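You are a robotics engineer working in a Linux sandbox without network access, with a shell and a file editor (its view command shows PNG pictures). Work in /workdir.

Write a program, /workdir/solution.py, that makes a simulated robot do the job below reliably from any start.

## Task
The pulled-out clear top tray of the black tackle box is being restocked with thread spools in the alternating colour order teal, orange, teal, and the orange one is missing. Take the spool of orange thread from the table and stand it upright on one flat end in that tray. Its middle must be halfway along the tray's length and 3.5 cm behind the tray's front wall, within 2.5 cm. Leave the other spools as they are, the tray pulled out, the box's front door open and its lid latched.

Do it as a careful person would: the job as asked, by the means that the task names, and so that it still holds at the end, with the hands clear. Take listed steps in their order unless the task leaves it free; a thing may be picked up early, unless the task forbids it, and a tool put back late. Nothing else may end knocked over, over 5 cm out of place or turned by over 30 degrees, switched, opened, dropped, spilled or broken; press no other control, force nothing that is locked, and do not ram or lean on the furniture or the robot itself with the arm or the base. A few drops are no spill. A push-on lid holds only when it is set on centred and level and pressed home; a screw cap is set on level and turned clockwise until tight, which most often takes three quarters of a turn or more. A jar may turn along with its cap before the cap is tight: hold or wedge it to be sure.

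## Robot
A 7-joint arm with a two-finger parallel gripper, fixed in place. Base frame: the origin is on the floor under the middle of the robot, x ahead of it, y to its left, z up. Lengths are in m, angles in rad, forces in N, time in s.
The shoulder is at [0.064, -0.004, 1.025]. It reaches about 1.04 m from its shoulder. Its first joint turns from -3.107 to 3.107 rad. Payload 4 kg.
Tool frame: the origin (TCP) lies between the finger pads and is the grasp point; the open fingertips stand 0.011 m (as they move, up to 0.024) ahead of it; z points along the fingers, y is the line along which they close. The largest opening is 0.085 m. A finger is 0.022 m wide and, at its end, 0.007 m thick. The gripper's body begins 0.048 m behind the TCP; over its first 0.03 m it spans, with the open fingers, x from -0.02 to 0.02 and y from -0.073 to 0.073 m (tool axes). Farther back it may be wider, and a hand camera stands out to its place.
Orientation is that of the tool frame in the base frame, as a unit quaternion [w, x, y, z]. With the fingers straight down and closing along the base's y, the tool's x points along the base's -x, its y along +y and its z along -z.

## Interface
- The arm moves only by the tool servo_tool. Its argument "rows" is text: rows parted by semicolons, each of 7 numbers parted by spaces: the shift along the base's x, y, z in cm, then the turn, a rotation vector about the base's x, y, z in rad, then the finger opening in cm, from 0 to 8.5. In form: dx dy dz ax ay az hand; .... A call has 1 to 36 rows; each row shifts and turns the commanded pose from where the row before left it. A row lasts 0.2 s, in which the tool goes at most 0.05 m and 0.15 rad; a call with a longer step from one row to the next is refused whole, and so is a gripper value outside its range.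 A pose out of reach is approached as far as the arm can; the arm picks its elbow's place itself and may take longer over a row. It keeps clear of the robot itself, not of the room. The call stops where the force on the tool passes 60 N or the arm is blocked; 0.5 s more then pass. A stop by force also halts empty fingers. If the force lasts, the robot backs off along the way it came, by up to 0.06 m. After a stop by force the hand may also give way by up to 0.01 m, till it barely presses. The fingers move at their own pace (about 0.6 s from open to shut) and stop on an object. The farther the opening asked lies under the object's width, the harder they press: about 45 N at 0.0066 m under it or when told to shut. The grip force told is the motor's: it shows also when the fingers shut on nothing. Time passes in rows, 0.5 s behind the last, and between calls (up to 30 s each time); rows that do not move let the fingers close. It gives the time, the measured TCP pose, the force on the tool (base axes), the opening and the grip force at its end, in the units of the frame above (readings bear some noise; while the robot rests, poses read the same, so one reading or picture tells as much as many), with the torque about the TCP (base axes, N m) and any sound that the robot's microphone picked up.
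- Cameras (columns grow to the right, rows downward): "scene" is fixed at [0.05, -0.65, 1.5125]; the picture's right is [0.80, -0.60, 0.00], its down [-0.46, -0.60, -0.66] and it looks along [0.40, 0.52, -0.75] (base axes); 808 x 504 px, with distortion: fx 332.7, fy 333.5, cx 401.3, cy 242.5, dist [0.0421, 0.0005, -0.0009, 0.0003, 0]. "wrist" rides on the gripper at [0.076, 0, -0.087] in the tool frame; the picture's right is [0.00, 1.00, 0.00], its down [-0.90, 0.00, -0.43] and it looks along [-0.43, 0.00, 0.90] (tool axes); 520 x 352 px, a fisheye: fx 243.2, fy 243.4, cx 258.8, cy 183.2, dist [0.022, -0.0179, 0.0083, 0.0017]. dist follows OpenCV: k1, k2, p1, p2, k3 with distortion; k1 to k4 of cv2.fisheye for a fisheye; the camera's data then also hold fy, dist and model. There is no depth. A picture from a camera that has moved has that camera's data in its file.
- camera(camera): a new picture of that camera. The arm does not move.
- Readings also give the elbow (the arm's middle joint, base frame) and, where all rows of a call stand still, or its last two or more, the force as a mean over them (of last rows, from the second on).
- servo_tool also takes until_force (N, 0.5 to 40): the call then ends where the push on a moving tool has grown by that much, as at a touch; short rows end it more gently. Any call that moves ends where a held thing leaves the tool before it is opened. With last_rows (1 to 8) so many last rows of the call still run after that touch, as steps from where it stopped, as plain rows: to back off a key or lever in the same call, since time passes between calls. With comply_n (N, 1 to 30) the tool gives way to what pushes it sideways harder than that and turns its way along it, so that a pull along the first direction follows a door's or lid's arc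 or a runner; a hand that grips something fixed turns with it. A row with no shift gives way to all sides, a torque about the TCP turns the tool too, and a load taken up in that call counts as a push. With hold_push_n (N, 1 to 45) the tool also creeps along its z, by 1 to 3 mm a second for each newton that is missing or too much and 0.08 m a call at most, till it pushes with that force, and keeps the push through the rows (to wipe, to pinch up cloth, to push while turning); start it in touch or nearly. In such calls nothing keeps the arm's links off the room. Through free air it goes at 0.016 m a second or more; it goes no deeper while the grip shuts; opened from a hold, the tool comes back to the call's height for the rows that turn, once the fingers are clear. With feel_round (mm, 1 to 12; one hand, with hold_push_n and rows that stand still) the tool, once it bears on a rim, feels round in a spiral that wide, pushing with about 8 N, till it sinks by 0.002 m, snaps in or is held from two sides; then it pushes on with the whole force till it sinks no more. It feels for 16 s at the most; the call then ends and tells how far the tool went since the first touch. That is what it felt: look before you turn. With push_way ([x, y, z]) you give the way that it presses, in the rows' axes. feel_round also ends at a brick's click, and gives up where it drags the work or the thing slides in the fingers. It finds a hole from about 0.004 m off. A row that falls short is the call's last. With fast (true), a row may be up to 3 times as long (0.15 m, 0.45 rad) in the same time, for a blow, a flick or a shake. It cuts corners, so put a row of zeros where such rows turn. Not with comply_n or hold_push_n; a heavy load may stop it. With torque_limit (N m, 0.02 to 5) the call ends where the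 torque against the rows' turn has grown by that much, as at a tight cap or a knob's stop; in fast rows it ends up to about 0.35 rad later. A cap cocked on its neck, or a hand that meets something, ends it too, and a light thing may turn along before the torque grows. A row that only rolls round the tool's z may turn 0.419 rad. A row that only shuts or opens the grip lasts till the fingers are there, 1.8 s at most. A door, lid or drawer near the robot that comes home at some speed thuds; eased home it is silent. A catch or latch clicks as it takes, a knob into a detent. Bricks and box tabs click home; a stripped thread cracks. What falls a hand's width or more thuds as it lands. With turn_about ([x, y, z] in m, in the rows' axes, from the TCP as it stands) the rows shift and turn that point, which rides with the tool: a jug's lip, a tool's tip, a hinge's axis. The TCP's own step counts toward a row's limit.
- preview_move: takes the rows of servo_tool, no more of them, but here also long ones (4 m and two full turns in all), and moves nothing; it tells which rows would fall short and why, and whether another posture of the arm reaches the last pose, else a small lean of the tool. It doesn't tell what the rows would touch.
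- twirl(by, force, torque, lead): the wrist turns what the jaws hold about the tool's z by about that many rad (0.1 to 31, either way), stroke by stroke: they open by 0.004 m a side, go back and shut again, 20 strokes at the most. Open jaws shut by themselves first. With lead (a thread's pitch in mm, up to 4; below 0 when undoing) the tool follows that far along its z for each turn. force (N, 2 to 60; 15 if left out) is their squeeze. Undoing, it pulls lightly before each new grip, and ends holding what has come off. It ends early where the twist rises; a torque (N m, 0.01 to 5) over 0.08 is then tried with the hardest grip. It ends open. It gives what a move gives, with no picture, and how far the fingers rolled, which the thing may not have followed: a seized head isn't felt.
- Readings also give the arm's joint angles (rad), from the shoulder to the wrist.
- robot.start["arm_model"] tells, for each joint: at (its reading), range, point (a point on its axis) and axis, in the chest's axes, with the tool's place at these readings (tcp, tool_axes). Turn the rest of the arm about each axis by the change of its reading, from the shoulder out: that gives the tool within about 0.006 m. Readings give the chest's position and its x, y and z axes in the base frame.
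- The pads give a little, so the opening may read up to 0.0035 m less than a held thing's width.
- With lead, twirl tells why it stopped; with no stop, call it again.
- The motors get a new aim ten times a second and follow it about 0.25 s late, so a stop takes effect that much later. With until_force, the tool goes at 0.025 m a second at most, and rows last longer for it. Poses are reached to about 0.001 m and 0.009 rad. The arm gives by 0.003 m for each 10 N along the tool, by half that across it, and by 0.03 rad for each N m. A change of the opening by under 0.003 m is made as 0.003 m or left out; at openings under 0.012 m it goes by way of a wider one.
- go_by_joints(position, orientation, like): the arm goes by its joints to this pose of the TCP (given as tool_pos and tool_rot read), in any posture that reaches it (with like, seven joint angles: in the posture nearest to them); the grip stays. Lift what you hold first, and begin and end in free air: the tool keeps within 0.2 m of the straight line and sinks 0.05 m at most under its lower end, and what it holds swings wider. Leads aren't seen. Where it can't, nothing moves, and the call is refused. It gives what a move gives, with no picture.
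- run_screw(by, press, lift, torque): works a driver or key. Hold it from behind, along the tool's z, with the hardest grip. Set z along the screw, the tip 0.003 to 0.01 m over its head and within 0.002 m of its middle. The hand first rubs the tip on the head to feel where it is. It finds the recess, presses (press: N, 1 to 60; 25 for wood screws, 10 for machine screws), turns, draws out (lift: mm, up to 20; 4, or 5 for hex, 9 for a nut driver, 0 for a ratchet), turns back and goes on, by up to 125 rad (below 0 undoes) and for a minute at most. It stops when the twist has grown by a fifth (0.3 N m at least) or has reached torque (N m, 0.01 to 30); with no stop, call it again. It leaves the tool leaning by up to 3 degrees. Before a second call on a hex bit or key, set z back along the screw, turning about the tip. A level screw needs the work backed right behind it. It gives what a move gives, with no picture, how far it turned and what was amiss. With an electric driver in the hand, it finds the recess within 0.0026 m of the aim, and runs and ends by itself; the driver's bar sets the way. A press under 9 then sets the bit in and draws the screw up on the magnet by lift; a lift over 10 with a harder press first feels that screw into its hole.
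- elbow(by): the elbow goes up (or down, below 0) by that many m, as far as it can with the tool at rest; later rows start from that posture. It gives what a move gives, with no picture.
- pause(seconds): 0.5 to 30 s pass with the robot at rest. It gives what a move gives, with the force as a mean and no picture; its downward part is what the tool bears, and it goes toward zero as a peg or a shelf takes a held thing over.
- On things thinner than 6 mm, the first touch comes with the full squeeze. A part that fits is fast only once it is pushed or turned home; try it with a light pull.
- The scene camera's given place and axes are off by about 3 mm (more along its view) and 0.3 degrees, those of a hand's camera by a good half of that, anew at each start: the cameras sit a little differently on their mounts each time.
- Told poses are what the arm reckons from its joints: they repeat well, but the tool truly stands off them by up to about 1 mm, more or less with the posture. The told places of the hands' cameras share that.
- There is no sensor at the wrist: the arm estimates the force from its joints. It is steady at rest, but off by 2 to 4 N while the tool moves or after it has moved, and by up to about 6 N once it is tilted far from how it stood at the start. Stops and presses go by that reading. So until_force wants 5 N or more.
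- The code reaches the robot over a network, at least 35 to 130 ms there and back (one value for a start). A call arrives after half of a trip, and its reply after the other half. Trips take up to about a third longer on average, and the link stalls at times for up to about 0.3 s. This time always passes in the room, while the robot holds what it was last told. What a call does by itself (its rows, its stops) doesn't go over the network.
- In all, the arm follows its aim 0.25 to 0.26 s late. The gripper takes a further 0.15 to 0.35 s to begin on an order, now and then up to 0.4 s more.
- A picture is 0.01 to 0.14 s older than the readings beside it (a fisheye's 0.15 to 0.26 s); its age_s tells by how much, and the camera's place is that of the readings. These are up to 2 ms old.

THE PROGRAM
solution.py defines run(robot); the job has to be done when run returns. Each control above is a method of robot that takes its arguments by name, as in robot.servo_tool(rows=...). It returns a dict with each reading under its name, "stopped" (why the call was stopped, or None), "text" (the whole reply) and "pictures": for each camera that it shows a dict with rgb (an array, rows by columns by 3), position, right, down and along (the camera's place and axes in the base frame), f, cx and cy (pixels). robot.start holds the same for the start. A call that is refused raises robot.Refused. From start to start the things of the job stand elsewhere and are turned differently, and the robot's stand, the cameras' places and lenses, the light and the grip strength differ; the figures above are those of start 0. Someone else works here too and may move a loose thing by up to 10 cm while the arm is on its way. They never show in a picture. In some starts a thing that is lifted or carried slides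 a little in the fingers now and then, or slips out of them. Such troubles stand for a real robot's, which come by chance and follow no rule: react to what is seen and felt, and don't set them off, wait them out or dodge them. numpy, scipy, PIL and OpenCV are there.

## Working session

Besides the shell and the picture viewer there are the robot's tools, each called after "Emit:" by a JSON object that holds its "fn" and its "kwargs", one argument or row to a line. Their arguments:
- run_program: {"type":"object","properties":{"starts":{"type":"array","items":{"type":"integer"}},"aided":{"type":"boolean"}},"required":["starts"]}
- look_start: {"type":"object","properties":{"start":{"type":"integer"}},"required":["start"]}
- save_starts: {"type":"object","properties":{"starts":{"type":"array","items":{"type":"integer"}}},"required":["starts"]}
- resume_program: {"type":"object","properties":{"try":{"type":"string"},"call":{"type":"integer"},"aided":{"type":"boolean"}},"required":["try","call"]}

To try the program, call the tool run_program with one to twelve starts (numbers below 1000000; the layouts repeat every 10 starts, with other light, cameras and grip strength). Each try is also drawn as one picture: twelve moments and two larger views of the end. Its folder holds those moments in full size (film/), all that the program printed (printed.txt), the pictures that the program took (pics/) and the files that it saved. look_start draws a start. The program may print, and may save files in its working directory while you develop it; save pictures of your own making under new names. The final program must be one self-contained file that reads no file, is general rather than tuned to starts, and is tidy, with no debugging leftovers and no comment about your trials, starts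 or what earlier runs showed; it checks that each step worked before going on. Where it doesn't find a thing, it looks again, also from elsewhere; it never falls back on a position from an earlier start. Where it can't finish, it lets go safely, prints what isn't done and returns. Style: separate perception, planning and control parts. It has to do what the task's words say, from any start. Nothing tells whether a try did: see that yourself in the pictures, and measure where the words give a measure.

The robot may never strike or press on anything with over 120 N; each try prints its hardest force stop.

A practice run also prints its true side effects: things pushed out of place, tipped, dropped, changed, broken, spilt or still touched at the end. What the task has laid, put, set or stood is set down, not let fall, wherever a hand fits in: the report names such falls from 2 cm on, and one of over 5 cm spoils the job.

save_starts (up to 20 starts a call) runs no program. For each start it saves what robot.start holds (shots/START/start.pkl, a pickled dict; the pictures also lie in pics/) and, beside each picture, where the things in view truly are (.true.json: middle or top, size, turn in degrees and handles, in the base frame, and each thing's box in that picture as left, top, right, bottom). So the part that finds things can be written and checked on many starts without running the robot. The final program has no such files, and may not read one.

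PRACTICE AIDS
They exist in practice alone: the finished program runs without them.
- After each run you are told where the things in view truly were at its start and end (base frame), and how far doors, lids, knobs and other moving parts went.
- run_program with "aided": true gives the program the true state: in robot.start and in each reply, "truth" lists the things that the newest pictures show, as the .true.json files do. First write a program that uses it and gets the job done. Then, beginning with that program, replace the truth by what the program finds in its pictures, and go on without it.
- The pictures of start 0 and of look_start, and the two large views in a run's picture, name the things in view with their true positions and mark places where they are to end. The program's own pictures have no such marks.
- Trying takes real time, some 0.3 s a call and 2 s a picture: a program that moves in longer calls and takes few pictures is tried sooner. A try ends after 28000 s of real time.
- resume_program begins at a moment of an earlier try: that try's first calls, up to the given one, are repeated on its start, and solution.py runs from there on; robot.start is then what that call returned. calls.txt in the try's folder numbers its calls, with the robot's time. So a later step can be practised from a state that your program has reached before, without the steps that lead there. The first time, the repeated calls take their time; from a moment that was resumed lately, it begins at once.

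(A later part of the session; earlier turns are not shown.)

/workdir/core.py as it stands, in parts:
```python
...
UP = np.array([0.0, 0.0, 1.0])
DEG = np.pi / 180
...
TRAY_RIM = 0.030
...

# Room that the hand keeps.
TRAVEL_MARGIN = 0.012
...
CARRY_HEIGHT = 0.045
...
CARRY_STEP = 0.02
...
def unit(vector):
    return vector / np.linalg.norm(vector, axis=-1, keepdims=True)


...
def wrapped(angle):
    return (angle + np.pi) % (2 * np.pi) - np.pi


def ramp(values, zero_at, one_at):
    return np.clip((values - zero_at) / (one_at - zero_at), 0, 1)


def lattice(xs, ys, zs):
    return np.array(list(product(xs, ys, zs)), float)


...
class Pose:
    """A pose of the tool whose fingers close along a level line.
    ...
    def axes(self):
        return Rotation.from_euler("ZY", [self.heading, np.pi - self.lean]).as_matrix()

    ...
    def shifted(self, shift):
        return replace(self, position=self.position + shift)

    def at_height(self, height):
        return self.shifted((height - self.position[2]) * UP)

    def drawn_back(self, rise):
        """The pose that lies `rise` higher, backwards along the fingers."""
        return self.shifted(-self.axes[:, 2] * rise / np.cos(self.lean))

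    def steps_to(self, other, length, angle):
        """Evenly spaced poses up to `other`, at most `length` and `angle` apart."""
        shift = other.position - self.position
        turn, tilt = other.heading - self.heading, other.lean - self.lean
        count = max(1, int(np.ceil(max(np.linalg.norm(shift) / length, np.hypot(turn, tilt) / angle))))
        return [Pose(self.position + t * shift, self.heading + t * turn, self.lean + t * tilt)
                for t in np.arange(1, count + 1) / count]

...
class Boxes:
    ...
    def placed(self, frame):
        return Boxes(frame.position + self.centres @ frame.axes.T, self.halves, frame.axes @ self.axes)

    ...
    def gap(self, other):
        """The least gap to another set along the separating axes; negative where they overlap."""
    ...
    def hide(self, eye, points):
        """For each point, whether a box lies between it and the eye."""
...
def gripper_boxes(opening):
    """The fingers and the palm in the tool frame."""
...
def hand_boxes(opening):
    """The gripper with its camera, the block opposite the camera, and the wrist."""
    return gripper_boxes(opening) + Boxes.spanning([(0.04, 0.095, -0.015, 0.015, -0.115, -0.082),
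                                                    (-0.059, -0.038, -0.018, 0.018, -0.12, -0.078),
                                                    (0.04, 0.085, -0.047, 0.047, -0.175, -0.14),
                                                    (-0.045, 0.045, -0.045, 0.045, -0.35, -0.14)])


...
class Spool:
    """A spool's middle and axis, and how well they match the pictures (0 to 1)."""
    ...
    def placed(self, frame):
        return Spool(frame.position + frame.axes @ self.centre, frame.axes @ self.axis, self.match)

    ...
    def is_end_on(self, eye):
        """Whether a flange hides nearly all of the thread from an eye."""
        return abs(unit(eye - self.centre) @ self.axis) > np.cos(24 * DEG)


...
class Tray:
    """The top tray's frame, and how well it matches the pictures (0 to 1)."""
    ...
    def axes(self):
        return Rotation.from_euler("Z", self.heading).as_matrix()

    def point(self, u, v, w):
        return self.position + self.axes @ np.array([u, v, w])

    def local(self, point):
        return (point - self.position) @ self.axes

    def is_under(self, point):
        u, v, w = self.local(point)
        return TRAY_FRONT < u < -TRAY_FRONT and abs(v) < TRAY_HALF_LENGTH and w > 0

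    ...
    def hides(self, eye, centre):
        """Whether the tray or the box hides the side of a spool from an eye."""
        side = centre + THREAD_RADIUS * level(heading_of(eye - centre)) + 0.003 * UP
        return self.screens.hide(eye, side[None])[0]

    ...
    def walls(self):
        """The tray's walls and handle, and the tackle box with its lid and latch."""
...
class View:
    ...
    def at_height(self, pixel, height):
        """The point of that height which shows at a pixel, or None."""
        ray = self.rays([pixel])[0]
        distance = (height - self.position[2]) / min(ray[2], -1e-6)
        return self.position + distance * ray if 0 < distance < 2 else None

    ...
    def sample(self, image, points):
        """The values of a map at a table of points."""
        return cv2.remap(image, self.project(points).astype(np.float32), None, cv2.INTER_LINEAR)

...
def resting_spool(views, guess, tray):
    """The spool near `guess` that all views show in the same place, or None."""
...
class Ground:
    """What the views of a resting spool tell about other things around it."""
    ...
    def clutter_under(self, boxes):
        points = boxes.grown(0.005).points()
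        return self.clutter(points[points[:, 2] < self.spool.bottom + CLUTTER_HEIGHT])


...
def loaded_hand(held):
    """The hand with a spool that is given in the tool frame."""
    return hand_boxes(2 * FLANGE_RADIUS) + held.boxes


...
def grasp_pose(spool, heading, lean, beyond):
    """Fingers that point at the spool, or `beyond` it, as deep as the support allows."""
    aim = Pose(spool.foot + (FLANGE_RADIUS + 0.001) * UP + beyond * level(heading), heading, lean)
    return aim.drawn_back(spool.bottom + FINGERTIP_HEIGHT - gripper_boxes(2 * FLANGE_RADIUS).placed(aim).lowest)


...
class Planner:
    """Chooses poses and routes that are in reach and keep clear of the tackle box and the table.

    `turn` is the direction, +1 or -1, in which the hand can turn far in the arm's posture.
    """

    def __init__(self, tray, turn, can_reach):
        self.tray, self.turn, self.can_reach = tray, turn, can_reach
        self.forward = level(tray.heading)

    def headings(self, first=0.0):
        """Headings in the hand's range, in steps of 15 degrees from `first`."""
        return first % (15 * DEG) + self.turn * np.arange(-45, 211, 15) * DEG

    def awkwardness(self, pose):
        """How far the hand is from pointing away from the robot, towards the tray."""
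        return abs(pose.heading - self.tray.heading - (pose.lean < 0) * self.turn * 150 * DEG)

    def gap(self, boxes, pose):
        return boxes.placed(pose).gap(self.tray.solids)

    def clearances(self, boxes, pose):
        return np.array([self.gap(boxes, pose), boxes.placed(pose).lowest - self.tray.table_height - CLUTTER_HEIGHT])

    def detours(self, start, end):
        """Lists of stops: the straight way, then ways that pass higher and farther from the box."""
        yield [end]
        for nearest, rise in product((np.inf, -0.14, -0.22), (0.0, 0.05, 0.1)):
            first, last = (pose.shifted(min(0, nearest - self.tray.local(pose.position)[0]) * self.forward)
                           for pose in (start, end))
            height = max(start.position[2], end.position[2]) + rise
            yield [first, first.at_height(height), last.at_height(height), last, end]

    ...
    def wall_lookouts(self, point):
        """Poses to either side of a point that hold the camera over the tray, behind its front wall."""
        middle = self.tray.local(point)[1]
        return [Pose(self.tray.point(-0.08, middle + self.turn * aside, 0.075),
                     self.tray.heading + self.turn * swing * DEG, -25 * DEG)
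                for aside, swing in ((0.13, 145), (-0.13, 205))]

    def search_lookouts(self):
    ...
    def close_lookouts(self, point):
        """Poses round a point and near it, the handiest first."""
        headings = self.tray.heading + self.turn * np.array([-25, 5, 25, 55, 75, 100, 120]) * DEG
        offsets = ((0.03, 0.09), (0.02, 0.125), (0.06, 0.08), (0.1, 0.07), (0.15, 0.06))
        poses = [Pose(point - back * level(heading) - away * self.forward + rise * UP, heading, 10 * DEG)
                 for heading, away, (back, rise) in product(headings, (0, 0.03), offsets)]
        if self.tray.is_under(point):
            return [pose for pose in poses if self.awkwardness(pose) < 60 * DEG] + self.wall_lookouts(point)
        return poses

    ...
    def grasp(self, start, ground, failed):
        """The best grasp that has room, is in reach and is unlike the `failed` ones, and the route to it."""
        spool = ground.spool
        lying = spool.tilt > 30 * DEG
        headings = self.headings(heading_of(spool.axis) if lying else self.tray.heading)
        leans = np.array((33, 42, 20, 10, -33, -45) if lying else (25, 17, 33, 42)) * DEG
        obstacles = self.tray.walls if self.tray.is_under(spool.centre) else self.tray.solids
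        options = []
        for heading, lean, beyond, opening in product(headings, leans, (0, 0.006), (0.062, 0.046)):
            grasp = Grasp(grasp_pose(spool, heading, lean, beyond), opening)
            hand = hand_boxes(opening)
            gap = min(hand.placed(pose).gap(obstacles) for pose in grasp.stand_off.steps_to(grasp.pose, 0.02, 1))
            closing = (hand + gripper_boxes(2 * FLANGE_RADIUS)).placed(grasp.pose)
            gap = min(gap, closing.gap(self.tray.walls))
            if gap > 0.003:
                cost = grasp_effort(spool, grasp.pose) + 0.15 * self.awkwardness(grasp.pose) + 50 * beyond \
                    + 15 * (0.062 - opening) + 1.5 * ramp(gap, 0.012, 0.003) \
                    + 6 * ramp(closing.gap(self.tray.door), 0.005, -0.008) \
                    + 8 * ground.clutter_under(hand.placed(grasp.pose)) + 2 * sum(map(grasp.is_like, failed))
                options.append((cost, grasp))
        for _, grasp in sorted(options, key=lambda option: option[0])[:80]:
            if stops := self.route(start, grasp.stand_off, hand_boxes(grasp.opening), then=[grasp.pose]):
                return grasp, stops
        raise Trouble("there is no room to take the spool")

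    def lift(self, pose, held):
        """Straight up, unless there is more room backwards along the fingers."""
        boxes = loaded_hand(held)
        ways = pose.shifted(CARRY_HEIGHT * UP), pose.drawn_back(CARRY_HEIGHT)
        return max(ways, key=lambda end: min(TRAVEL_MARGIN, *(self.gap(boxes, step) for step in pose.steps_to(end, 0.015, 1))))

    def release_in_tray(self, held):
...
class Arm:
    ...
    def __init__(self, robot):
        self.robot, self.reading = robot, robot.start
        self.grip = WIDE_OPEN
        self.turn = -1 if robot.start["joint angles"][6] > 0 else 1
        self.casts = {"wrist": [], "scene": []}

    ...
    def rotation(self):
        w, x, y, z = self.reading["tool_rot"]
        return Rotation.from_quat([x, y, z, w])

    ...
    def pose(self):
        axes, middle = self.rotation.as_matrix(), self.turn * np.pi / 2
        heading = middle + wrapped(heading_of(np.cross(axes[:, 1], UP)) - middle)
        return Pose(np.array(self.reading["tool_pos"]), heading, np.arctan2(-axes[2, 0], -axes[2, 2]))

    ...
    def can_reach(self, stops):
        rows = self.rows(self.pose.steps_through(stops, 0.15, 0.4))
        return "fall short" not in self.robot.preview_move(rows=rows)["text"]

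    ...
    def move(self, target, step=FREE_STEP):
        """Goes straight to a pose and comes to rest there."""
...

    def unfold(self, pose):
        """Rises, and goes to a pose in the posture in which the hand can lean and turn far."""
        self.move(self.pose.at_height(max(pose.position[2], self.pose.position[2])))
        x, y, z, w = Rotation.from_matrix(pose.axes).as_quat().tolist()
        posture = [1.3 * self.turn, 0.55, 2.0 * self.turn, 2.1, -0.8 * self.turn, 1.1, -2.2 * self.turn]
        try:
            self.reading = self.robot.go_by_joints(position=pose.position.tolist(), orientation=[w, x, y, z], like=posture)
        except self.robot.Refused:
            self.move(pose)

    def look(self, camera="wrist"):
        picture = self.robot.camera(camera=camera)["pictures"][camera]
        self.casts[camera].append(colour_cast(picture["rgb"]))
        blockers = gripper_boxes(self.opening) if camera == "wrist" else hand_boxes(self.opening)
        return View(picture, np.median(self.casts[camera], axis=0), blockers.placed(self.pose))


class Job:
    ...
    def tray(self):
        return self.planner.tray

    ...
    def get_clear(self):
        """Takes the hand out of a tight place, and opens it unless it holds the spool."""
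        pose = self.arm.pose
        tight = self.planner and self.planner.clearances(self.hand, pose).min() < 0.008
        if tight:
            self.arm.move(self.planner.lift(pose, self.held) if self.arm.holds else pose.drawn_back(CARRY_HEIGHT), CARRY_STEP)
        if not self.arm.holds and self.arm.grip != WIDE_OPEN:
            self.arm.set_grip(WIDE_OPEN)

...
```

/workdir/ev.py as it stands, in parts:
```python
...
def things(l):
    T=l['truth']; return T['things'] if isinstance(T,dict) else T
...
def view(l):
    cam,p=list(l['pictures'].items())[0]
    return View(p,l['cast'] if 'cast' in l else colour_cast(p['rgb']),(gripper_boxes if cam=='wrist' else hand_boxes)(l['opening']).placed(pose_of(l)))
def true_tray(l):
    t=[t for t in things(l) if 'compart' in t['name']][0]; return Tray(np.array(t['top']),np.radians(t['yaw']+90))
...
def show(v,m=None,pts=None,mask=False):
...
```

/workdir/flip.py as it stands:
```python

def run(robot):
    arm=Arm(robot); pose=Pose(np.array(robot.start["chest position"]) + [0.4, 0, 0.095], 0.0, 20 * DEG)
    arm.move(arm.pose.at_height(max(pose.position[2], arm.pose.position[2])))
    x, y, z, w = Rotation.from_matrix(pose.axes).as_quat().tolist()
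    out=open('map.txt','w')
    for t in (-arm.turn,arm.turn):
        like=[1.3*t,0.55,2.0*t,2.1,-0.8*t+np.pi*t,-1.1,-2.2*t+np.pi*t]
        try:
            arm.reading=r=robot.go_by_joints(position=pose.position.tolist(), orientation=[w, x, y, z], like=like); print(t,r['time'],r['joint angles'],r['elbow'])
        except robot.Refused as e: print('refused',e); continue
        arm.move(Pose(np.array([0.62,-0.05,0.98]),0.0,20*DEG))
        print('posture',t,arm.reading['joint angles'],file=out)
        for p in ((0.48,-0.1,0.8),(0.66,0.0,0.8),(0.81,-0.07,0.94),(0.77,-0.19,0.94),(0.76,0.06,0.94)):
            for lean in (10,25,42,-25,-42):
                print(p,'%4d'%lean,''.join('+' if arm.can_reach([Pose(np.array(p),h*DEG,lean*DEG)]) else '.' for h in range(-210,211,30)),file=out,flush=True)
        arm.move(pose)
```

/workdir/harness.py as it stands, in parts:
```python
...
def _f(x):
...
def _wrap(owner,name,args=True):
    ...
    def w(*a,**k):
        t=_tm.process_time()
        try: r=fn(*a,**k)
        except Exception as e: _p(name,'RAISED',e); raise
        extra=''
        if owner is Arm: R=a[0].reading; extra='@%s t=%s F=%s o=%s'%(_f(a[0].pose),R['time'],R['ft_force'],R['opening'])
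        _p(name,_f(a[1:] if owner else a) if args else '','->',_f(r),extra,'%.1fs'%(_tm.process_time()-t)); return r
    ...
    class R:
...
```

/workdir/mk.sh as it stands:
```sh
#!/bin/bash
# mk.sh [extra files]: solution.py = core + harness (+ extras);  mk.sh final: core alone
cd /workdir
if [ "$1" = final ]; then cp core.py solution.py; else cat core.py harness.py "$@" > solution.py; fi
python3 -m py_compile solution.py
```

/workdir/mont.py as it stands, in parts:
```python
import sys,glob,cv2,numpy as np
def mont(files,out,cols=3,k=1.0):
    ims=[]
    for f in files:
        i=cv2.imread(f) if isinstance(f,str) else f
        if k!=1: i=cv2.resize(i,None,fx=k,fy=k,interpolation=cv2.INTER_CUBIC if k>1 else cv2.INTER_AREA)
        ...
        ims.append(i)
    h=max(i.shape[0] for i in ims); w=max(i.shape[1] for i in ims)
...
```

Emit:
{"fn": "run_program", "kwargs": {
  "starts": [14],
  "aided": true
}}

```text
start 14: the program ran to its end; ended at 50 s after 380 calls; force stops 0; side effects: none; picture: runs/012_start14/film.png
truly, at the start (base frame, m): thread spool middle [0.55, -0.1, 0.768], turned -90.0 degrees; tackle box top tray compartment top [0.862, -0.065, 0.865], turned -83.0 degrees; curtain ring middle [0.59, 0.125, 0.76], turned -90.0 degrees; curtain ring middle [0.59, 0.078, 0.76], turned -90.0 degrees; thread spool middle [0.53, 0.0, 0.768], turned -90.0 degrees; curtain ring middle [0.64, 0.125, 0.76], turned -90.0 degrees; curtain ring middle [0.64, 0.078, 0.76], turned -90.0 degrees; curtain ring middle [0.69, 0.125, 0.76], turned -90.0 degrees
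truly, at the end (base frame, m): thread spool middle [0.55, -0.1, 0.768], turned -90.0 degrees; tackle box top tray compartment top [0.862, -0.065, 0.865], turned -83.0 degrees; thread spool middle [0.53, 0.0, 0.768], turned -90.0 degrees; curtain ring middle [0.59, 0.078, 0.76], turned -90.0 degrees; curtain ring middle [0.59, 0.125, 0.76], turned -90.0 degrees; curtain ring middle [0.64, 0.078, 0.76], turned -90.0 degrees; curtain ring middle [0.64, 0.125, 0.76], turned -90.0 degrees
truly, parts that move: tackle box lid latch turns from 0 (shut) to 90 (open) degrees: 0 at the start, 0 to 0 on the way, 0 at the end; tackle box top tray slides from 0 (shut) to 120 (open) mm: 120 at the start, 120 to 120 on the way, 120 at the end; tackle box front door turns from 0 (shut) to 92 (open) degrees: 92 at the start, 92 to 92 on the way, 92 at the end
1 14.2 [1.587, 0.543, 2.346, 1.864, 2.517, -1.424, 0.803] [0.0732, 0.2208, 1.3829]
refused it found no way there; nothing moved
```

```bash
cd /workdir && cat runs/012_start14/map.txt; sed -i 's/for t in (-arm.turn,arm.turn):/for t in (arm.turn,):/' flip.py; python3 - <<'E'
s=open('/workdir/core.py').read().replace('self.turn * np.pi / 2','0.0')
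open('/workdir/solution.py','w').write(s+open('/workdir/flip.py').read())
E
```

```text
posture 1 [0.639, 0.709, 1.309, 1.625, 2.173, -1.122, 0.857]
(0.48, -0.1, 0.8)   10 +++++++++++++..
(0.48, -0.1, 0.8)   25 +++++++++++++..
(0.48, -0.1, 0.8)   42 +++++++++++++..
(0.48, -0.1, 0.8)  -25 +++++++++++++..
(0.48, -0.1, 0.8)  -42 +.+++++++++++..
(0.66, 0.0, 0.8)   10 +++++++++++++..
(0.66, 0.0, 0.8)   25 .++++++++++++..
(0.66, 0.0, 0.8)   42 ...+++++++++...
(0.66, 0.0, 0.8)  -25 +++++++++++++..
(0.66, 0.0, 0.8)  -42 ++++++...++++..
(0.81, -0.07, 0.94)   10 ......++.......
(0.81, -0.07, 0.94)   25 .....+++++.....
(0.81, -0.07, 0.94)   42 .....+++++.....
(0.81, -0.07, 0.94)  -25 .++........++..
(0.81, -0.07, 0.94)  -42 +++.........+..
(0.77, -0.19, 0.94)   10 .....++++......
(0.77, -0.19, 0.94)   25 ....++++++.....
(0.77, -0.19, 0.94)   42 ....++++++.....
(0.77, -0.19, 0.94)  -25 +++........++..
(0.77, -0.19, 0.94)  -42 +++........++..
(0.76, 0.06, 0.94)   10 .....++++++....
(0.76, 0.06, 0.94)   25 .....++++++....
(0.76, 0.06, 0.94)   42 .....++++++....
(0.76, 0.06, 0.94)  -25 .++++......+++.
(0.76, 0.06, 0.94)  -42 ++++.......+++.
```

Emit:
{"fn": "run_program", "kwargs": {
  "starts": [14],
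  "aided": true
}}

```text
start 14: the program ran to its end; ended at 49 s after 379 calls; force stops 0; side effects: none; picture: runs/013_start14/film.png
truly, at the start (base frame, m): thread spool middle [0.55, -0.1, 0.768], turned -90.0 degrees; tackle box top tray compartment top [0.862, -0.065, 0.865], turned -83.0 degrees; curtain ring middle [0.59, 0.125, 0.76], turned -90.0 degrees; curtain ring middle [0.59, 0.078, 0.76], turned -90.0 degrees; thread spool middle [0.53, 0.0, 0.768], turned -90.0 degrees; curtain ring middle [0.64, 0.125, 0.76], turned -90.0 degrees; curtain ring middle [0.64, 0.078, 0.76], turned -90.0 degrees; curtain ring middle [0.69, 0.125, 0.76], turned -90.0 degrees
truly, at the end (base frame, m): thread spool middle [0.55, -0.1, 0.768], turned -90.0 degrees; tackle box top tray compartment top [0.862, -0.065, 0.865], turned -83.0 degrees; thread spool middle [0.53, 0.0, 0.768], turned -90.0 degrees; curtain ring middle [0.59, 0.078, 0.76], turned -90.0 degrees; curtain ring middle [0.59, 0.125, 0.76], turned -90.0 degrees; curtain ring middle [0.64, 0.078, 0.76], turned -90.0 degrees
truly, parts that move: tackle box lid latch turns from 0 (shut) to 90 (open) degrees: 0 at the start, 0 to 0 on the way, 0 at the end; tackle box top tray slides from 0 (shut) to 120 (open) mm: 120 at the start, 120 to 120 on the way, 120 at the end; tackle box front door turns from 0 (shut) to 92 (open) degrees: 92 at the start, 92 to 92 on the way, 92 at the end
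-1 14.0 [-1.433, 0.572, -2.171, 1.826, -2.429, -1.41, -0.787] [0.076, -0.2229, 1.381]
```

```bash
cd /workdir && cat runs/013_start14/map.txt
```

```text
posture -1 [-0.826, 0.857, -1.4, 1.566, -2.079, -1.166, -0.684]
(0.48, -0.1, 0.8)   10 .++++++++++++++
(0.48, -0.1, 0.8)   25 .++++++++++++++
(0.48, -0.1, 0.8)   42 .++++++++++++++
(0.48, -0.1, 0.8)  -25 .++++++++++++++
(0.48, -0.1, 0.8)  -42 .++++++++++++++
(0.66, 0.0, 0.8)   10 ..+++++++++++++
(0.66, 0.0, 0.8)   25 ..++++++++++++.
(0.66, 0.0, 0.8)   42 ...+++++++++...
(0.66, 0.0, 0.8)  -25 ..+++++++++++++
(0.66, 0.0, 0.8)  -42 ..++++...++++++
(0.81, -0.07, 0.94)   10 ......++.......
(0.81, -0.07, 0.94)   25 .....+++++.....
(0.81, -0.07, 0.94)   42 .....+++++.....
(0.81, -0.07, 0.94)  -25 .++........+++.
(0.81, -0.07, 0.94)  -42 .++........+++.
(0.77, -0.19, 0.94)   10 .....++++......
(0.77, -0.19, 0.94)   25 ....++++++.....
(0.77, -0.19, 0.94)   42 ....++++++.....
(0.77, -0.19, 0.94)  -25 .++........+++.
(0.77, -0.19, 0.94)  -42 .++........+++.
(0.76, 0.06, 0.94)   10 .....++++++....
(0.76, 0.06, 0.94)   25 .....++++++....
(0.76, 0.06, 0.94)   42 .....++++++....
(0.76, 0.06, 0.94)  -25 ..+++......++++
(0.76, 0.06, 0.94)  -42 ..++.......++++
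```

```bash
cd /workdir && python3 - <<'E'
s=open('core.py').read()
def rep(a,b):
    global s
    assert s.count(a)==1,(s.count(a),a)
    s=s.replace(a,b)
rep('''    `turn` is the direction, +1 or -1, in which the hand can turn far in the arm's posture.
''','''    `turn` is the direction, +1 or -1, in which the hand can turn farther in the arm's posture.
''')
rep('np.arange(-45, 211, 15) * DEG','np.arange(-120, 196, 15) * DEG')
rep('''        return first % (15 * DEG) + self.turn''','''        return wrapped(24 * first) / 24 + self.turn''')
rep('''        return abs(pose.heading - self.tray.heading - (pose.lean < 0) * self.turn * 150 * DEG)
''','''        return abs(wrapped(pose.heading - self.tray.heading - np.pi * (pose.lean < 0)))
''')
rep('''        middle = self.tray.local(point)[1]
        return [Pose(self.tray.point(-0.08, middle + self.turn * aside, 0.075),
                     self.tray.heading + self.turn * swing * DEG, -25 * DEG)
                for aside, swing in ((0.11, 145), (-0.11, 205))]
'''.replace('0.11','0.13'),'''        middle, heading = self.tray.local(point)[1], self.tray.heading + self.turn * np.pi
        return [Pose(self.tray.point(-0.09, middle + aside, 0.075), heading, -25 * DEG) for aside in (0.12, -0.12)]
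''')
rep("self.tray.heading + self.turn * np.array([-25, 5, 25, 55, 75, 100, 120]) * DEG","self.tray.heading + np.array([-25, 25, 0, -55, 55, -85, 85]) * DEG")
rep("(25, 17, 33, 42)) * DEG","(25, 17, 10, 33, 42)) * DEG")
rep("product(headings, leans, (0, 0.006), (0.062, 0.046))","product(headings, leans, (0, 0.005, 0.01), (0.062, 0.046))")
rep('''        """Straight up, unless there is more room backwards along the fingers."""
        boxes = loaded_hand(held)
        ways = pose.shifted(CARRY_HEIGHT * UP), pose.drawn_back(CARRY_HEIGHT)
        return max(ways, key=lambda end: min(TRAVEL_MARGIN, *(self.gap(boxes, step) for step in pose.steps_to(end, 0.015, 1))))
''','''        """Straight up, unless that is out of reach or there is more room backwards along the fingers."""
        up, back = pose.shifted(CARRY_HEIGHT * UP), pose.drawn_back(CARRY_HEIGHT)
        room_up, room_back = (min(self.gap(loaded_hand(held), step) for step in pose.steps_to(end, 0.015, 1))
                              for end in (up, back))
        return up if room_up >= min(room_back, TRAVEL_MARGIN) and self.can_reach([up]) else back
''')
rep('''    def detours(self, start, end):''','''    def is_hemmed_in(self, boxes, pose):
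        """Whether the hand is close to something, or down between the tray's walls."""
        in_tray = self.tray.is_under(pose.position) and boxes.placed(pose).lowest < self.tray.position[2] + TRAY_RIM
        return in_tray or self.clearances(boxes, pose).min() < 0.008

    def detours(self, start, end):''')
rep('''        tight = self.planner and self.planner.clearances(self.hand, pose).min() < 0.008
        if tight:
            self.arm.move(self.planner.lift(pose, self.held) if self.arm.holds else pose.drawn_back(CARRY_HEIGHT), CARRY_STEP)
''','''        if self.planner and self.planner.is_hemmed_in(self.hand, pose):
            way_out = self.planner.lift(pose, self.held) if self.arm.holds else pose.drawn_back(CARRY_HEIGHT)
            self.arm.move(way_out, CARRY_STEP)
''')
rep('''        self.turn = -1 if robot.start["joint angles"][6] > 0 else 1
''','''        self.turn = 0
''')
rep("self.rotation.as_matrix(), self.turn * np.pi / 2","self.rotation.as_matrix(), self.turn * 37 * DEG")
a=s.index('    def unfold(self, pose):'); b=s.index('    def look(self, camera="wrist"):')
s=s[:a]+'''    def unfold(self, pose):
        """Rises, and goes to a pose in a posture in which the hand can lean and turn far."""
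        self.move(self.pose.at_height(max(pose.position[2], self.pose.position[2])))
        x, y, z, w = Rotation.from_matrix(pose.axes).as_quat().tolist()
        for posture in POSTURES:
            with suppress(self.robot.Refused):
                self.reading = self.robot.go_by_joints(position=pose.position.tolist(), orientation=[w, x, y, z],
                                                       like=posture)
                break
        else:
            self.move(pose)
        self.turn = -1 if self.reading["joint angles"][6] > 0 else 1

'''+s[b:]
rep('''# Room that the hand keeps.''','''# Joint angles with the elbow to one side; the first two leave the last joint farthest from its limits.
POSTURES = ([1.3, 0.55, 2.0, 2.1, 2.35, -1.1, 0.95], [-1.3, 0.55, -2.0, 2.1, -2.35, -1.1, -0.95],
            [1.3, 0.55, 2.0, 2.1, -0.8, 1.1, -2.2], [-1.3, 0.55, -2.0, 2.1, 0.8, 1.1, 2.2])

# Room that the hand keeps.''')
open('core.py','w').write(s)
h=open('harness.py').read()
h=h.replace("extra='@%s t=%s F=%s o=%s'%(_f(a[0].pose),R['time'],R['ft_force'],R['opening'])","extra='@%s t=%s F=%s o=%s q=%s'%(_f(a[0].pose),R['time'],R['ft_force'],R['opening'],np.round(R['joint angles'],1).tolist())")
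open('harness.py','w').write(h)
E
cat > t.py <<'E'
from ev import *
L=pickle.load(open('runs/009_start14/log.pkl','rb'))
t=true_tray(L[63])
for turn in (-1,):
  P=Planner(t,turn,lambda s:True); print(np.round(P.headings(0.12)/DEG),np.round(P.headings(1.2)/DEG))
  for p in P.wall_lookouts(t.goal):
    print(np.round(t.local(p.position),3),np.round(t.local(p.eye),3),P.clearances(hand_boxes(0.085),p))
    pts=np.array([t.point(u,v,0.013) for u in (-0.072,-0.058,-0.03,0.005) for v in np.arange(-0.14,0.15,0.035)])
    look=p.axes@[-0.43,0,0.9]
    print(np.array([('f' if h else 'w' if t.hides(p.eye,q) else 'e' if Spool(q,UP).is_end_on(p.eye) else 'o' if unit(q-p.eye)@look<np.cos(0.95) else '+') for q,h in zip(pts,gripper_boxes(0.085).placed(p).hide(p.eye,pts))]).reshape(4,-1))
E
python3 t.py
cat > sc.py <<'E'
SEED=3; NDROPS=4
def SCENARIO(rng,k):
    return rng.uniform(-0.06,-0.04),rng.uniform(-0.05,0.05),rng.uniform(0.07,0.085),[25,70,15,75][k],rng.uniform(-10,20)
E
./mk.sh sc.py drops.py
```

```text
[ 127.  112.   97.   82.   67.   52.   37.   22.    7.   -8.  -23.  -38.
  -53.  -68.  -83.  -98. -113. -128. -143. -158. -173. -188.] [ 114.   99.   84.   69.   54.   39.   24.    9.   -6.  -21.  -36.  -51.
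  -66.  -81.  -96. -111. -126. -141. -156. -171. -186. -201.]
[-0.09   0.12   0.075] [-0.058  0.12   0.186] [0.03585062 0.14090089]
[['w' 'w' 'w' 'w' 'w' '+' 'e' 'e' 'e']
 ['o' '+' '+' '+' '+' '+' 'e' 'e' 'e']
 ['o' '+' '+' '+' '+' '+' 'e' 'e' 'e']
 ['o' '+' '+' '+' '+' '+' '+' 'e' 'e']]
[-0.09  -0.12   0.075] [-0.058 -0.12   0.186] [0.03585062 0.14090089]
[['e' 'e' 'e' '+' 'w' 'w' 'w' 'w' 'w']
 ['e' 'e' 'e' '+' '+' '+' '+' '+' 'o']
 ['e' 'e' 'e' '+' '+' '+' '+' '+' 'o']
 ['e' 'e' '+' '+' '+' '+' '+' '+' 'o']]
```

Emit:
{"fn": "run_program", "kwargs": {
  "starts": [14,2,9],
  "aided": true
}}

```text
start 14: the program ran to its end; ended at 581 s after 857 calls; force stops 0; side effects: none; picture: runs/014_start14/film.png
truly, at the start (base frame, m): thread spool middle [0.55, -0.1, 0.768], turned -90.0 degrees; tackle box top tray compartment top [0.862, -0.065, 0.865], turned -83.0 degrees; curtain ring middle [0.59, 0.125, 0.76], turned -90.0 degrees; curtain ring middle [0.59, 0.078, 0.76], turned -90.0 degrees; thread spool middle [0.53, 0.0, 0.768], turned -90.0 degrees; curtain ring middle [0.64, 0.125, 0.76], turned -90.0 degrees; curtain ring middle [0.64, 0.078, 0.76], turned -90.0 degrees; curtain ring middle [0.69, 0.125, 0.76], turned -90.0 degrees
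truly, at the end (base frame, m): thread spool middle [0.833, -0.072, 0.878], turned -65.0 degrees; tackle box top tray compartment top [0.871, -0.064, 0.865], turned -83.0 degrees; tackle box lid latch middle [0.872, -0.064, 0.979], turned to 0.0 degrees (shut 0.0, open 90.0); thread spool middle [0.842, -0.17, 0.878], turned -88.0 degrees; thread spool middle [0.819, 0.03, 0.878], turned -90.0 degrees; tackle box top tray middle [0.87, -0.064, 0.87], slid to 0.1113 (shut 0.0, open 0.12); tackle box handle middle [0.966, -0.053, 1.054], turned to -0.0 degrees (shut 0.0, open 90.0); tackle box front door middle [0.815, -0.069, 0.767], turned to 92.0 degrees (shut 0.0, open 92.0); tackle box lid middle [0.984, -0.05, 1.016], turned to -0.0 degrees (shut 0.0, open 100.0); thread spool middle [0.53, 0.0, 0.768], turned -90.0 degrees; cream tube middle [0.72, -0.27, 0.77], turned -165.0 degrees; curtain ring middle [0.69, 0.078, 0.76], turned -90.0 degrees; curtain ring middle [0.64, 0.078, 0.76], turned -90.0 degrees; curtain ring middle [0.59, 0.078, 0.76], turned -90.0 degrees; thread spool middle [0.955, -0.054, 0.836], turned -90.0 degrees; curtain ring middle [0.69, 0.125, 0.76], turned -90.0 degrees
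truly, parts that move: tackle box lid latch turns from 0 (shut) to 90 (open) degrees: 0 at the start, 0 to 0 on the way, 0 at the end; tackle box top tray slides from 0 (shut) to 120 (open) mm: 120 at the start, 111.3 to 120 on the way, 111.3 at the end; tackle box handle turns from 0 (shut) to 90 (open) degrees: -0 at the start, -0 to -0 on the way, -0 at the end; tackle box front door turns from 0 (shut) to 92 (open) degrees: 92 at the start, 92 to 92 on the way, 92 at the end; tackle box lid turns from 0 (shut) to 100 (open) degrees: -0 at the start, -0 to -0 on the way, -0 at the end; tackle box middle tray slides from 0 (shut) to 120 (open) mm: 0 at the start, 0 to 0 on the way, 0 at the end; tackle box bottom tray slides from 0 (shut) to 120 (open) mm: 0 at the start, 0 to 0 on the way, 0 at the end
0 dropped uvw[-56, -10, 17] t0 y-106.0 -> OK 2 passes 81s [] uvw[-41, 5, 17] t0 y-105.0
1 dropped uvw[-44, 19, 20] t90 y-93.0 -> OK 3 passes 104s [] uvw[-42, -3, 18] t0 y-173.0
2 dropped uvw[-57, -31, 16] t0 y-176.0 -> OK 2 passes 85s [] uvw[-41, 2, 16] t0 y-168.0
3 dropped uvw[-53, -51, 19] t90 y87.0 -> OK 6 passes 187s ['a finger met something beside the spool', 'a finger met something beside the spool', 'there is no place to stand the spool up'] uvw[-41, 1, 17] t0 y-65.0

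start 2: the program ran to its end; ended at 551 s after 461 calls; force stops 0; side effects: none; picture: runs/014_start2/film.png
truly, at the start (base frame, m): thread spool middle [0.55, -0.05, 0.768], turned -90.0 degrees; tackle box top tray compartment top [0.862, -0.015, 0.865], turned -83.0 degrees; curtain ring middle [0.59, 0.175, 0.76], turned -90.0 degrees; curtain ring middle [0.59, 0.128, 0.76], turned -90.0 degrees; thread spool middle [0.53, 0.05, 0.768], turned -90.0 degrees; curtain ring middle [0.64, 0.175, 0.76], turned -90.0 degrees; curtain ring middle [0.64, 0.128, 0.76], turned -90.0 degrees
truly, at the end (base frame, m): thread spool middle [0.826, -0.022, 0.878], turned 29.0 degrees; tackle box top tray compartment top [0.864, -0.015, 0.865], turned -83.0 degrees; tackle box lid latch middle [0.872, -0.014, 0.979], turned to 0.0 degrees (shut 0.0, open 90.0); thread spool middle [0.836, -0.119, 0.878], turned -90.0 degrees; thread spool middle [0.812, 0.079, 0.878], turned -90.0 degrees; tackle box top tray middle [0.863, -0.015, 0.87], slid to 0.1183 (shut 0.0, open 0.12); tackle box handle middle [0.966, -0.003, 1.054], turned to -0.0 degrees (shut 0.0, open 90.0); thread spool middle [0.53, 0.05, 0.768], turned -90.0 degrees; tackle box front door middle [0.815, -0.02, 0.767], turned to 92.0 degrees (shut 0.0, open 92.0); tackle box lid middle [0.984, 0.0, 1.016], turned to -0.0 degrees (shut 0.0, open 100.0); cream tube middle [0.719, -0.22, 0.77], turned -165.0 degrees; curtain ring middle [0.64, 0.128, 0.76], turned -90.0 degrees; curtain ring middle [0.69, 0.128, 0.76], turned -90.0 degrees; curtain ring middle [0.59, 0.128, 0.76], turned -90.0 degrees; curtain ring middle [0.64, 0.175, 0.76], turned -90.0 degrees; curtain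 ring middle [0.69, 0.175, 0.76], turned -90.0 degrees
truly, parts that move: tackle box lid latch turns from 0 (shut) to 90 (open) degrees: 0 at the start, 0 to 0 on the way, 0 at the end; tackle box top tray slides from 0 (shut) to 120 (open) mm: 120 at the start, 118.3 to 120 on the way, 118.3 at the end; tackle box handle turns from 0 (shut) to 90 (open) degrees: -0 at the start, -0 to -0 on the way, -0 at the end; tackle box front door turns from 0 (shut) to 92 (open) degrees: 92 at the start, 92 to 92 on the way, 92 at the end; tackle box lid turns from 0 (shut) to 100 (open) degrees: -0 at the start, -0 to -0 on the way, -0 at the end; tackle box middle tray slides from 0 (shut) to 120 (open) mm: 0 at the start, 0 to 0 on the way, 0 at the end; tackle box bottom tray slides from 0 (shut) to 120 (open) mm: 0 at the start, 0 to 0 on the way, 0 at the end
0 dropped uvw[-43, -4, 14] t0 y-49.0 -> OK 2 passes 86s [] uvw[-39, 3, 14] t0 y-49.0
1 dropped uvw[-52, 36, 16] t90 y84.0 -> OK 3 passes 121s [] uvw[-39, 0, 14] t0 y176.0
2 dropped uvw[-57, 47, 14] t0 y177.0 -> OK 2 passes 86s [] uvw[-39, 1, 14] t0 y179.0
3 dropped uvw[-37, 28, 16] t90 y-110.0 -> OK 3 passes 109s [] uvw[-38, 2, 14] t0 y29.0

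start 9: the program ran to its end; ended at 429 s after 395 calls; force stops 0; side effects: none; picture: runs/014_start9/film.png
truly, at the start (base frame, m): thread spool middle [0.5, 0.0, 0.768], turned -90.0 degrees; tackle box top tray compartment top [0.812, 0.035, 0.865], turned -83.0 degrees; catalog middle [0.485, -0.19, 0.757], turned -96.0 degrees; catalog middle [0.435, -0.42, 0.757], turned -98.0 degrees; nail polish bottle middle [0.535, -0.44, 0.787], turned -90.0 degrees; cream tube middle [0.611, -0.335, 0.77], turned -152.0 degrees; nail polish bottle middle [0.55, -0.485, 0.787], turned -90.0 degrees; cream tube middle [0.639, -0.376, 0.77], turned -152.0 degrees; cream tube middle [0.669, -0.25, 0.77], turned -170.0 degrees; cream tube middle [0.669, -0.17, 0.77], turned -165.0 degrees; cream tube middle [0.664, -0.422, 0.77], turned -150.0 degrees
truly, at the end (base frame, m): thread spool middle [0.777, 0.03, 0.878], turned 170.0 degrees; tackle box top tray compartment top [0.813, 0.035, 0.865], turned -83.0 degrees; tackle box lid latch middle [0.822, 0.036, 0.979], turned to 0.0 degrees (shut 0.0, open 90.0); thread spool middle [0.786, -0.069, 0.878], turned -90.0 degrees; thread spool middle [0.761, 0.129, 0.878], turned -90.0 degrees; tackle box top tray middle [0.812, 0.035, 0.87], slid to 0.1187 (shut 0.0, open 0.12); tackle box handle middle [0.916, 0.047, 1.054], turned to -0.0 degrees (shut 0.0, open 90.0); thread spool middle [0.48, 0.1, 0.768], turned -90.0 degrees; tackle box front door middle [0.765, 0.03, 0.767], turned to 92.0 degrees (shut 0.0, open 92.0); tackle box lid middle [0.934, 0.05, 1.016], turned to -0.0 degrees (shut 0.0, open 100.0); cream tube middle [0.669, -0.17, 0.77], turned -165.0 degrees; curtain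 ring middle [0.59, 0.178, 0.76], turned -90.0 degrees; curtain ring middle [0.64, 0.178, 0.76], turned -90.0 degrees; curtain ring middle [0.54, 0.178, 0.76], turned -90.0 degrees; curtain ring middle [0.59, 0.225, 0.76], turned -90.0 degrees; curtain ring middle [0.64, 0.225, 0.76], turned -90.0 degrees
truly, parts that move: tackle box lid latch turns from 0 (shut) to 90 (open) degrees: 0 at the start, 0 to 0 on the way, 0 at the end; tackle box top tray slides from 0 (shut) to 120 (open) mm: 120 at the start, 118.7 to 120 on the way, 118.7 at the end; tackle box handle turns from 0 (shut) to 90 (open) degrees: -0 at the start, -0 to -0 on the way, -0 at the end; tackle box front door turns from 0 (shut) to 92 (open) degrees: 92 at the start, 92 to 92 on the way, 92 at the end; tackle box lid turns from 0 (shut) to 100 (open) degrees: -0 at the start, -0 to -0 on the way, -0 at the end; tackle box middle tray slides from 0 (shut) to 120 (open) mm: 0 at the start, 0 to 0 on the way, 0 at the end; tackle box bottom tray slides from 0 (shut) to 120 (open) mm: 0 at the start, 0 to 0 on the way, 0 at the end
0 dropped uvw[-55, 15, 17] t0 y-98.0 -> OK 2 passes 80s [] uvw[-42, 1, 17] t0 y-99.0
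1 dropped uvw[-18, 36, 17] t0 y-98.0 -> OK 2 passes 55s [] uvw[-48, 5, 17] t0 y-112.0
2 dropped uvw[-49, 20, 17] t0 y-99.0 -> OK 2 passes 69s [] uvw[-40, 3, 17] t0 y-100.0
3 dropped uvw[-49, -42, 18] t90 y-87.0 -> OK 3 passes 102s [] uvw[-39, 3, 16] t0 y170.0
```

```bash
cd /workdir && awk '/DROP 3/{f=1} f' runs/014_start14/trace.txt | grep -E "^(====|inspect|grasp|set_grip \[0.0\]|held_spool|feel|release|fit_tray|look wrist|.*RAISED)" | cut -c1-200 | sed -n 10,75p; cat > t.py <<'E'
from ev import *
L=pickle.load(open('runs/014_start14/log.pkl','rb'))
last=None
for i,l in enumerate(L):
    try: t=true_tray(l)
    except Exception as e: continue
    k=(np.round(t.position,3).tolist(),round(t.heading/DEG))
    if k!=last: print(i,l['time'],k); last=k
E
python3 t.py
```

```text
grasp  -> [P([0.833, -0.128, 0.892] h-2 l20) o0.062, [P([0.817, -0.127, 0.937] h-2 l20)]]  0.8s
look wrist 101
feel_towards [P([0.833, -0.128, 0.892] h-2 l20), 0.005] -> True @P([0.83, -0.127, 0.911] h-2 l20) t=421.0 F=[1.8, 0.2, 1.1] o=0.0624 q=[0.1, 1.3, 1.6, 0.7, 1.5, -1.5, 0.5] 0.0s
look wrist 102
fit_tray  -> T([0.8691, -0.0687, 0.8609] h7.3 m0.87)  0.2s
look wrist 103
fit_tray  -> T([0.8682, -0.0692, 0.8621] h7.0 m0.81)  0.2s
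look wrist 104
look wrist 105
inspect [[0.8281, -0.1274, 0.8771]] -> S([0.8314, -0.1253, 0.8767] ax[1.0, -0.06, 0.0] t90 m0.89)  1.3s
grasp  -> [P([0.836, -0.126, 0.892] h-3 l20) o0.062, [P([0.721, -0.019, 0.937] h-173 l-25), P([0.721, -0.019, 0.937] h-173 l-25), P([0.735, -0.135, 0.937] h-3 l20), P([0.735, -0.135, 0.937] h-3 l20)]]
look wrist 106
feel_towards [P([0.836, -0.126, 0.892] h-3 l20), 0.005] -> True @P([0.832, -0.124, 0.911] h-3 l20) t=458.7 F=[1.5, 0.1, 4.0] o=0.0624 q=[0.1, 1.3, 1.5, 0.7, 1.6, -1.5, 0.5] 0.0s
look wrist 107
fit_tray  -> T([0.8725, -0.0676, 0.8612] h7.2 m0.88)  0.2s
look wrist 108
fit_tray  -> T([0.873, -0.0688, 0.8605] h7.1 m0.82)  0.2s
look wrist 109
look wrist 110
inspect [[0.8314, -0.1253, 0.8767]] -> S([0.8346, -0.126, 0.8764] ax[1.0, -0.06, 0.0] t90 m0.90)  1.4s
grasp  -> [P([0.839, -0.124, 0.892] h27 l20) o0.046, [P([0.824, -0.131, 0.937] h27 l20)]]  0.9s
look wrist 111
feel_towards [P([0.844, -0.123, 0.892] h27 l20), 0.005] -> False @P([0.845, -0.122, 0.891] h27 l20) t=481.5 F=[2.2, -0.7, 1.1] o=0.0464 q=[-0.1, 1.3, 1.3, 0.3, 1.7, -1.5, 0.9] 0.0s
look wrist 112
set_grip [0.0] -> None @P([0.845, -0.122, 0.891] h27 l20) t=483.4 F=[2.1, -0.7, 1.2] o=0.0328 q=[-0.1, 1.3, 1.3, 0.3, 1.7, -1.5, 0.9] 0.0s
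look wrist 113
held_spool  -> S([0.013, -0.0004, 0.0133] ax[-0.88, -0.29, 0.37] t69 m0.00)  0.1s
release_in_tray  -> None  0.0s
release_on_table RAISED there is no place to stand the spool up
look wrist 114
fit_tray  -> T([0.8741, -0.0665, 0.8596] h7.0 m0.73)  0.2s
look wrist 115
fit_tray  -> T([0.8728, -0.0678, 0.8602] h6.8 m0.67)  0.2s
look wrist 116
held_spool  -> S([0.0141, 0.0, 0.014] ax[-0.88, -0.29, 0.37] t69 m0.00)  0.1s
release_in_tray  -> None  0.0s
release_on_table  -> [P([0.529, -0.062, 0.775] h-150 l-50), [P([0.529, -0.062, 0.82] h-150 l-50)]]  0.3s
feel_towards [P([0.529, -0.062, 0.763] h-150 l-50), 0.002] -> True @P([0.53, -0.063, 0.778] h-150 l-50) t=522.6 F=[3.7, 0.0, 1.9] o=0.0317 q=[0.1, 1.2, 1.0, 2.3, 1.1, -1.7, -0.4] 0.0s
look wrist 117
fit_tray  -> T([0.8735, -0.0683, 0.8622] h6.5 m0.88)  0.2s
look wrist 118
fit_tray  -> T([0.8722, -0.0685, 0.861] h6.9 m0.82)  0.2s
look wrist 119
look wrist 120
inspect [[0.5467, -0.0532, 0.7801]] -> S([0.5296, -0.0594, 0.766] ax[0.0, 0.0, 1.0] t0 m0.81)  1.6s
grasp  -> [P([0.527, -0.066, 0.784] h67 l25) o0.062, [P([0.519, -0.085, 0.829] h67 l25)]]  1.3s
look wrist 121
feel_towards [P([0.529, -0.064, 0.784] h67 l25), 0.005] -> False @P([0.529, -0.065, 0.784] h67 l25) t=550.5 F=[1.4, -0.6, 1.5] o=0.0624 q=[-0.0, 0.8, 0.6, 1.8, 2.0, -1.0, 2.5] 0.0s
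look wrist 122
set_grip [0.0] -> None @P([0.529, -0.065, 0.784] h67 l25) t=552.0 F=[1.4, -0.7, 1.6] o=0.0304 q=[-0.0, 0.8, 0.6, 1.8, 2.0, -1.0, 2.5] 0.0s
look wrist 123
held_spool  -> S([0.001, -0.0033, 0.0199] ax[-0.42, 0.0, -0.91] t25 m0.00)  0.1s
release_in_tray  -> P([0.826, -0.071, 0.893] h7 l25)  0.0s
look wrist 124
held_spool  -> S([0.0003, -0.0022, 0.0194] ax[-0.42, 0.0, -0.91] t25 m0.00)  0.1s
release_in_tray  -> P([0.825, -0.072, 0.892] h7 l25)  0.0s
look wrist 125
held_spool  -> S([0.0005, -0.0018, 0.0196] ax[-0.42, 0.0, -0.91] t25 m0.00)  0.1s
release_in_tray  -> P([0.825, -0.072, 0.892] h7 l25)  0.0s
feel_towards [P([0.825, -0.072, 0.88] h7 l25), 0.002] -> True @P([0.826, -0.072, 0.894] h7 l25) t=563.1 F=[1.9, 1.6, 2.6] o=0.0304 q=[0.2, 1.1, 0.9, 1.0, 2.1, -1.1, 0.7] 0.0s
look wrist 126
fit_tray  -> T([0.8735, -0.0679, 0.8606] h7.6 m0.87)  0.2s
look wrist 127
fit_tray  -> T([0.8735, -0.0678, 0.8606] h7.0 m0.81)  0.2s
look wrist 128
look wrist 129
0 14.2 ([0.862, -0.065, 0.865], 7)
85 357.7 ([0.863, -0.065, 0.865], 7)
102 425.7 ([0.866, -0.065, 0.865], 7)
107 463.4 ([0.87, -0.064, 0.865], 7)
126 569.1 ([0.871, -0.064, 0.865], 7)
```

```bash
cd /workdir && cat > t.py <<'E'
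from ev import *
L=pickle.load(open('runs/014_start14/log.pkl','rb'))
mont([show(view(L[i])) for i in (101,106,111,112,113,114)],'pics/m.png',3)
t=true_tray(L[101])
print([(x['name'],np.round(t.local(np.array(x['centre'])),3)) for x in things(L[101]) if 'spool' in x['name']])
E
python3 t.py
```

```text
[('thread spool', array([-0.043, -0.055,  0.015])), ('thread spool', array([-0.04 , -0.1  ,  0.013])), ('thread spool', array([-0.04 ,  0.1  ,  0.013])), ('thread spool', array([ 0.093, -0.1  , -0.029])), ('thread spool', array([ 0.093, -0.   , -0.029])), ('thread spool', array([ 0.093, -0.1  , -0.071])), ('thread spool', array([ 0.093, -0.   , -0.071]))]
```

View /workdir/pics/m.png

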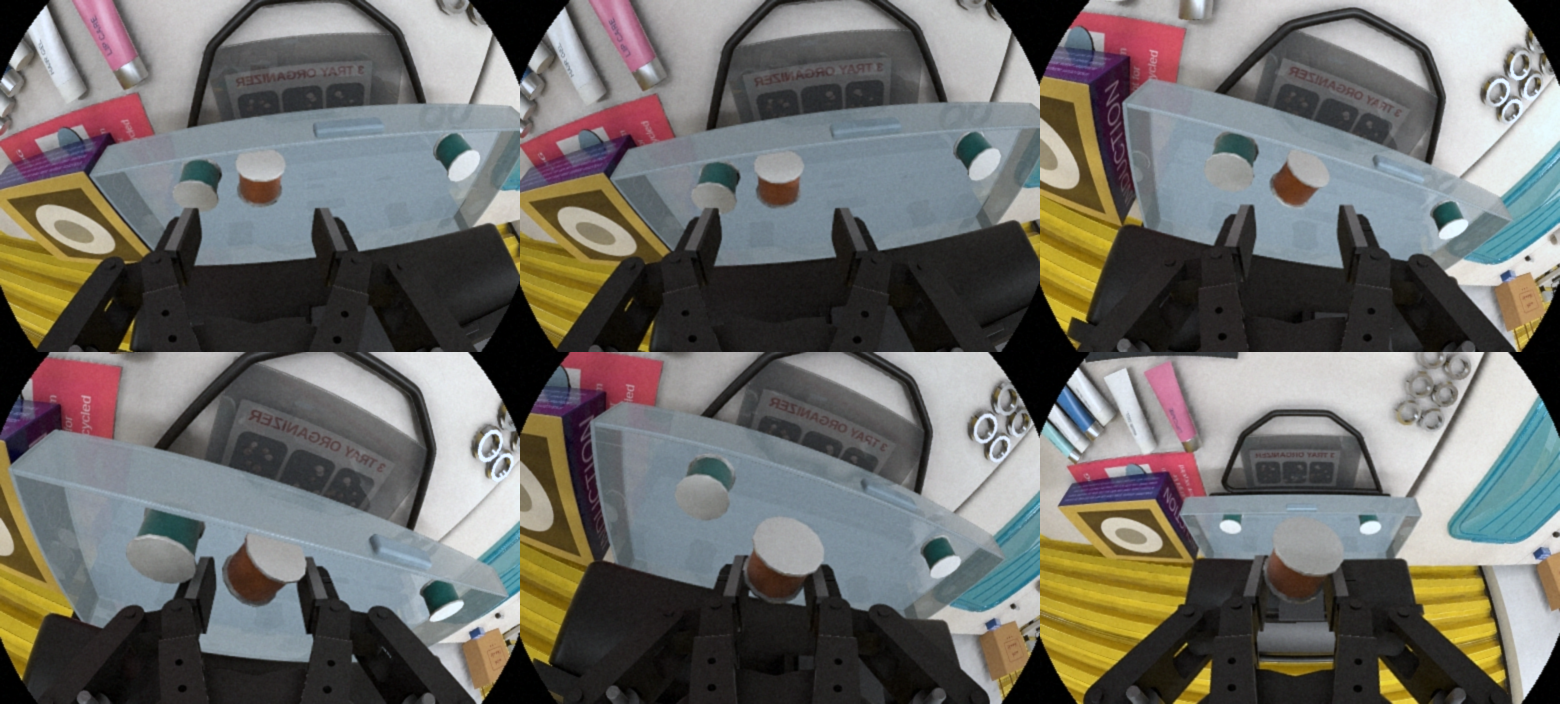

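```bash
cd /workdir && cat > t.py <<'E'
from ev import *
L=pickle.load(open('runs/014_start14/log.pkl','rb'))
tray=Tray(np.array([0.8655,-0.069,0.8615]),7*DEG)
views=[view(L[i]) for i in (99,100)]
sp=resting_spool(views,np.array([0.826,-0.126,0.877]),tray); print(sp)
g=Ground(views,sp)
for h in (-17,-2,13,28):
  for o in (0.062,0.046):
    for b in (0,0.005,0.01):
        p=grasp_pose(sp,h*DEG,20*DEG,b); print(h,o,b,round(g.clutter_under(hand_boxes(o).placed(p)),2),end=' | ')
    print()
xs=np.arange(-0.08,0.08,0.001); P=sp.foot+lattice(xs,xs,[0.008])@tray.axes.T
ims=[]
for v,b in zip(views,g.bare):
    ims.append(np.clip(v.sample(v.colour,P.reshape(160,160,3))[...,::-1],0,255).astype(np.uint8))
    st=ramp(np.linalg.norm(v.sample(v.tones,P.reshape(160,160,3))-b,axis=2),0.25,0.5)
    ims.append(cv2.cvtColor((st*255).astype(np.uint8),cv2.COLOR_GRAY2BGR))
mont(ims,'pics/m.png',4,2.5)
E
python3 t.py
```

```text
Spool(centre=array([ 0.82814382, -0.12742549,  0.8770454 ]), axis=array([ 0.99926552, -0.03831985,  0.        ]), match=np.float64(0.9037752845989169))
-17 0.062 0 0.13 | -17 0.062 0.005 0.15 | -17 0.062 0.01 0.15 | 
-17 0.046 0 0.07 | -17 0.046 0.005 0.1 | -17 0.046 0.01 0.15 | 
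-2 0.062 0 0.15 | -2 0.062 0.005 0.16 | -2 0.062 0.01 0.15 | 
-2 0.046 0 0.09 | -2 0.046 0.005 0.13 | -2 0.046 0.01 0.16 | 
13 0.062 0 0.14 | 13 0.062 0.005 0.22 | 13 0.062 0.01 0.18 | 
13 0.046 0 0.13 | 13 0.046 0.005 0.17 | 13 0.046 0.01 0.15 | 
28 0.062 0 0.21 | 28 0.062 0.005 0.16 | 28 0.062 0.01 0.12 | 
28 0.046 0 0.15 | 28 0.046 0.005 0.12 | 28 0.046 0.01 0.07 | 
```

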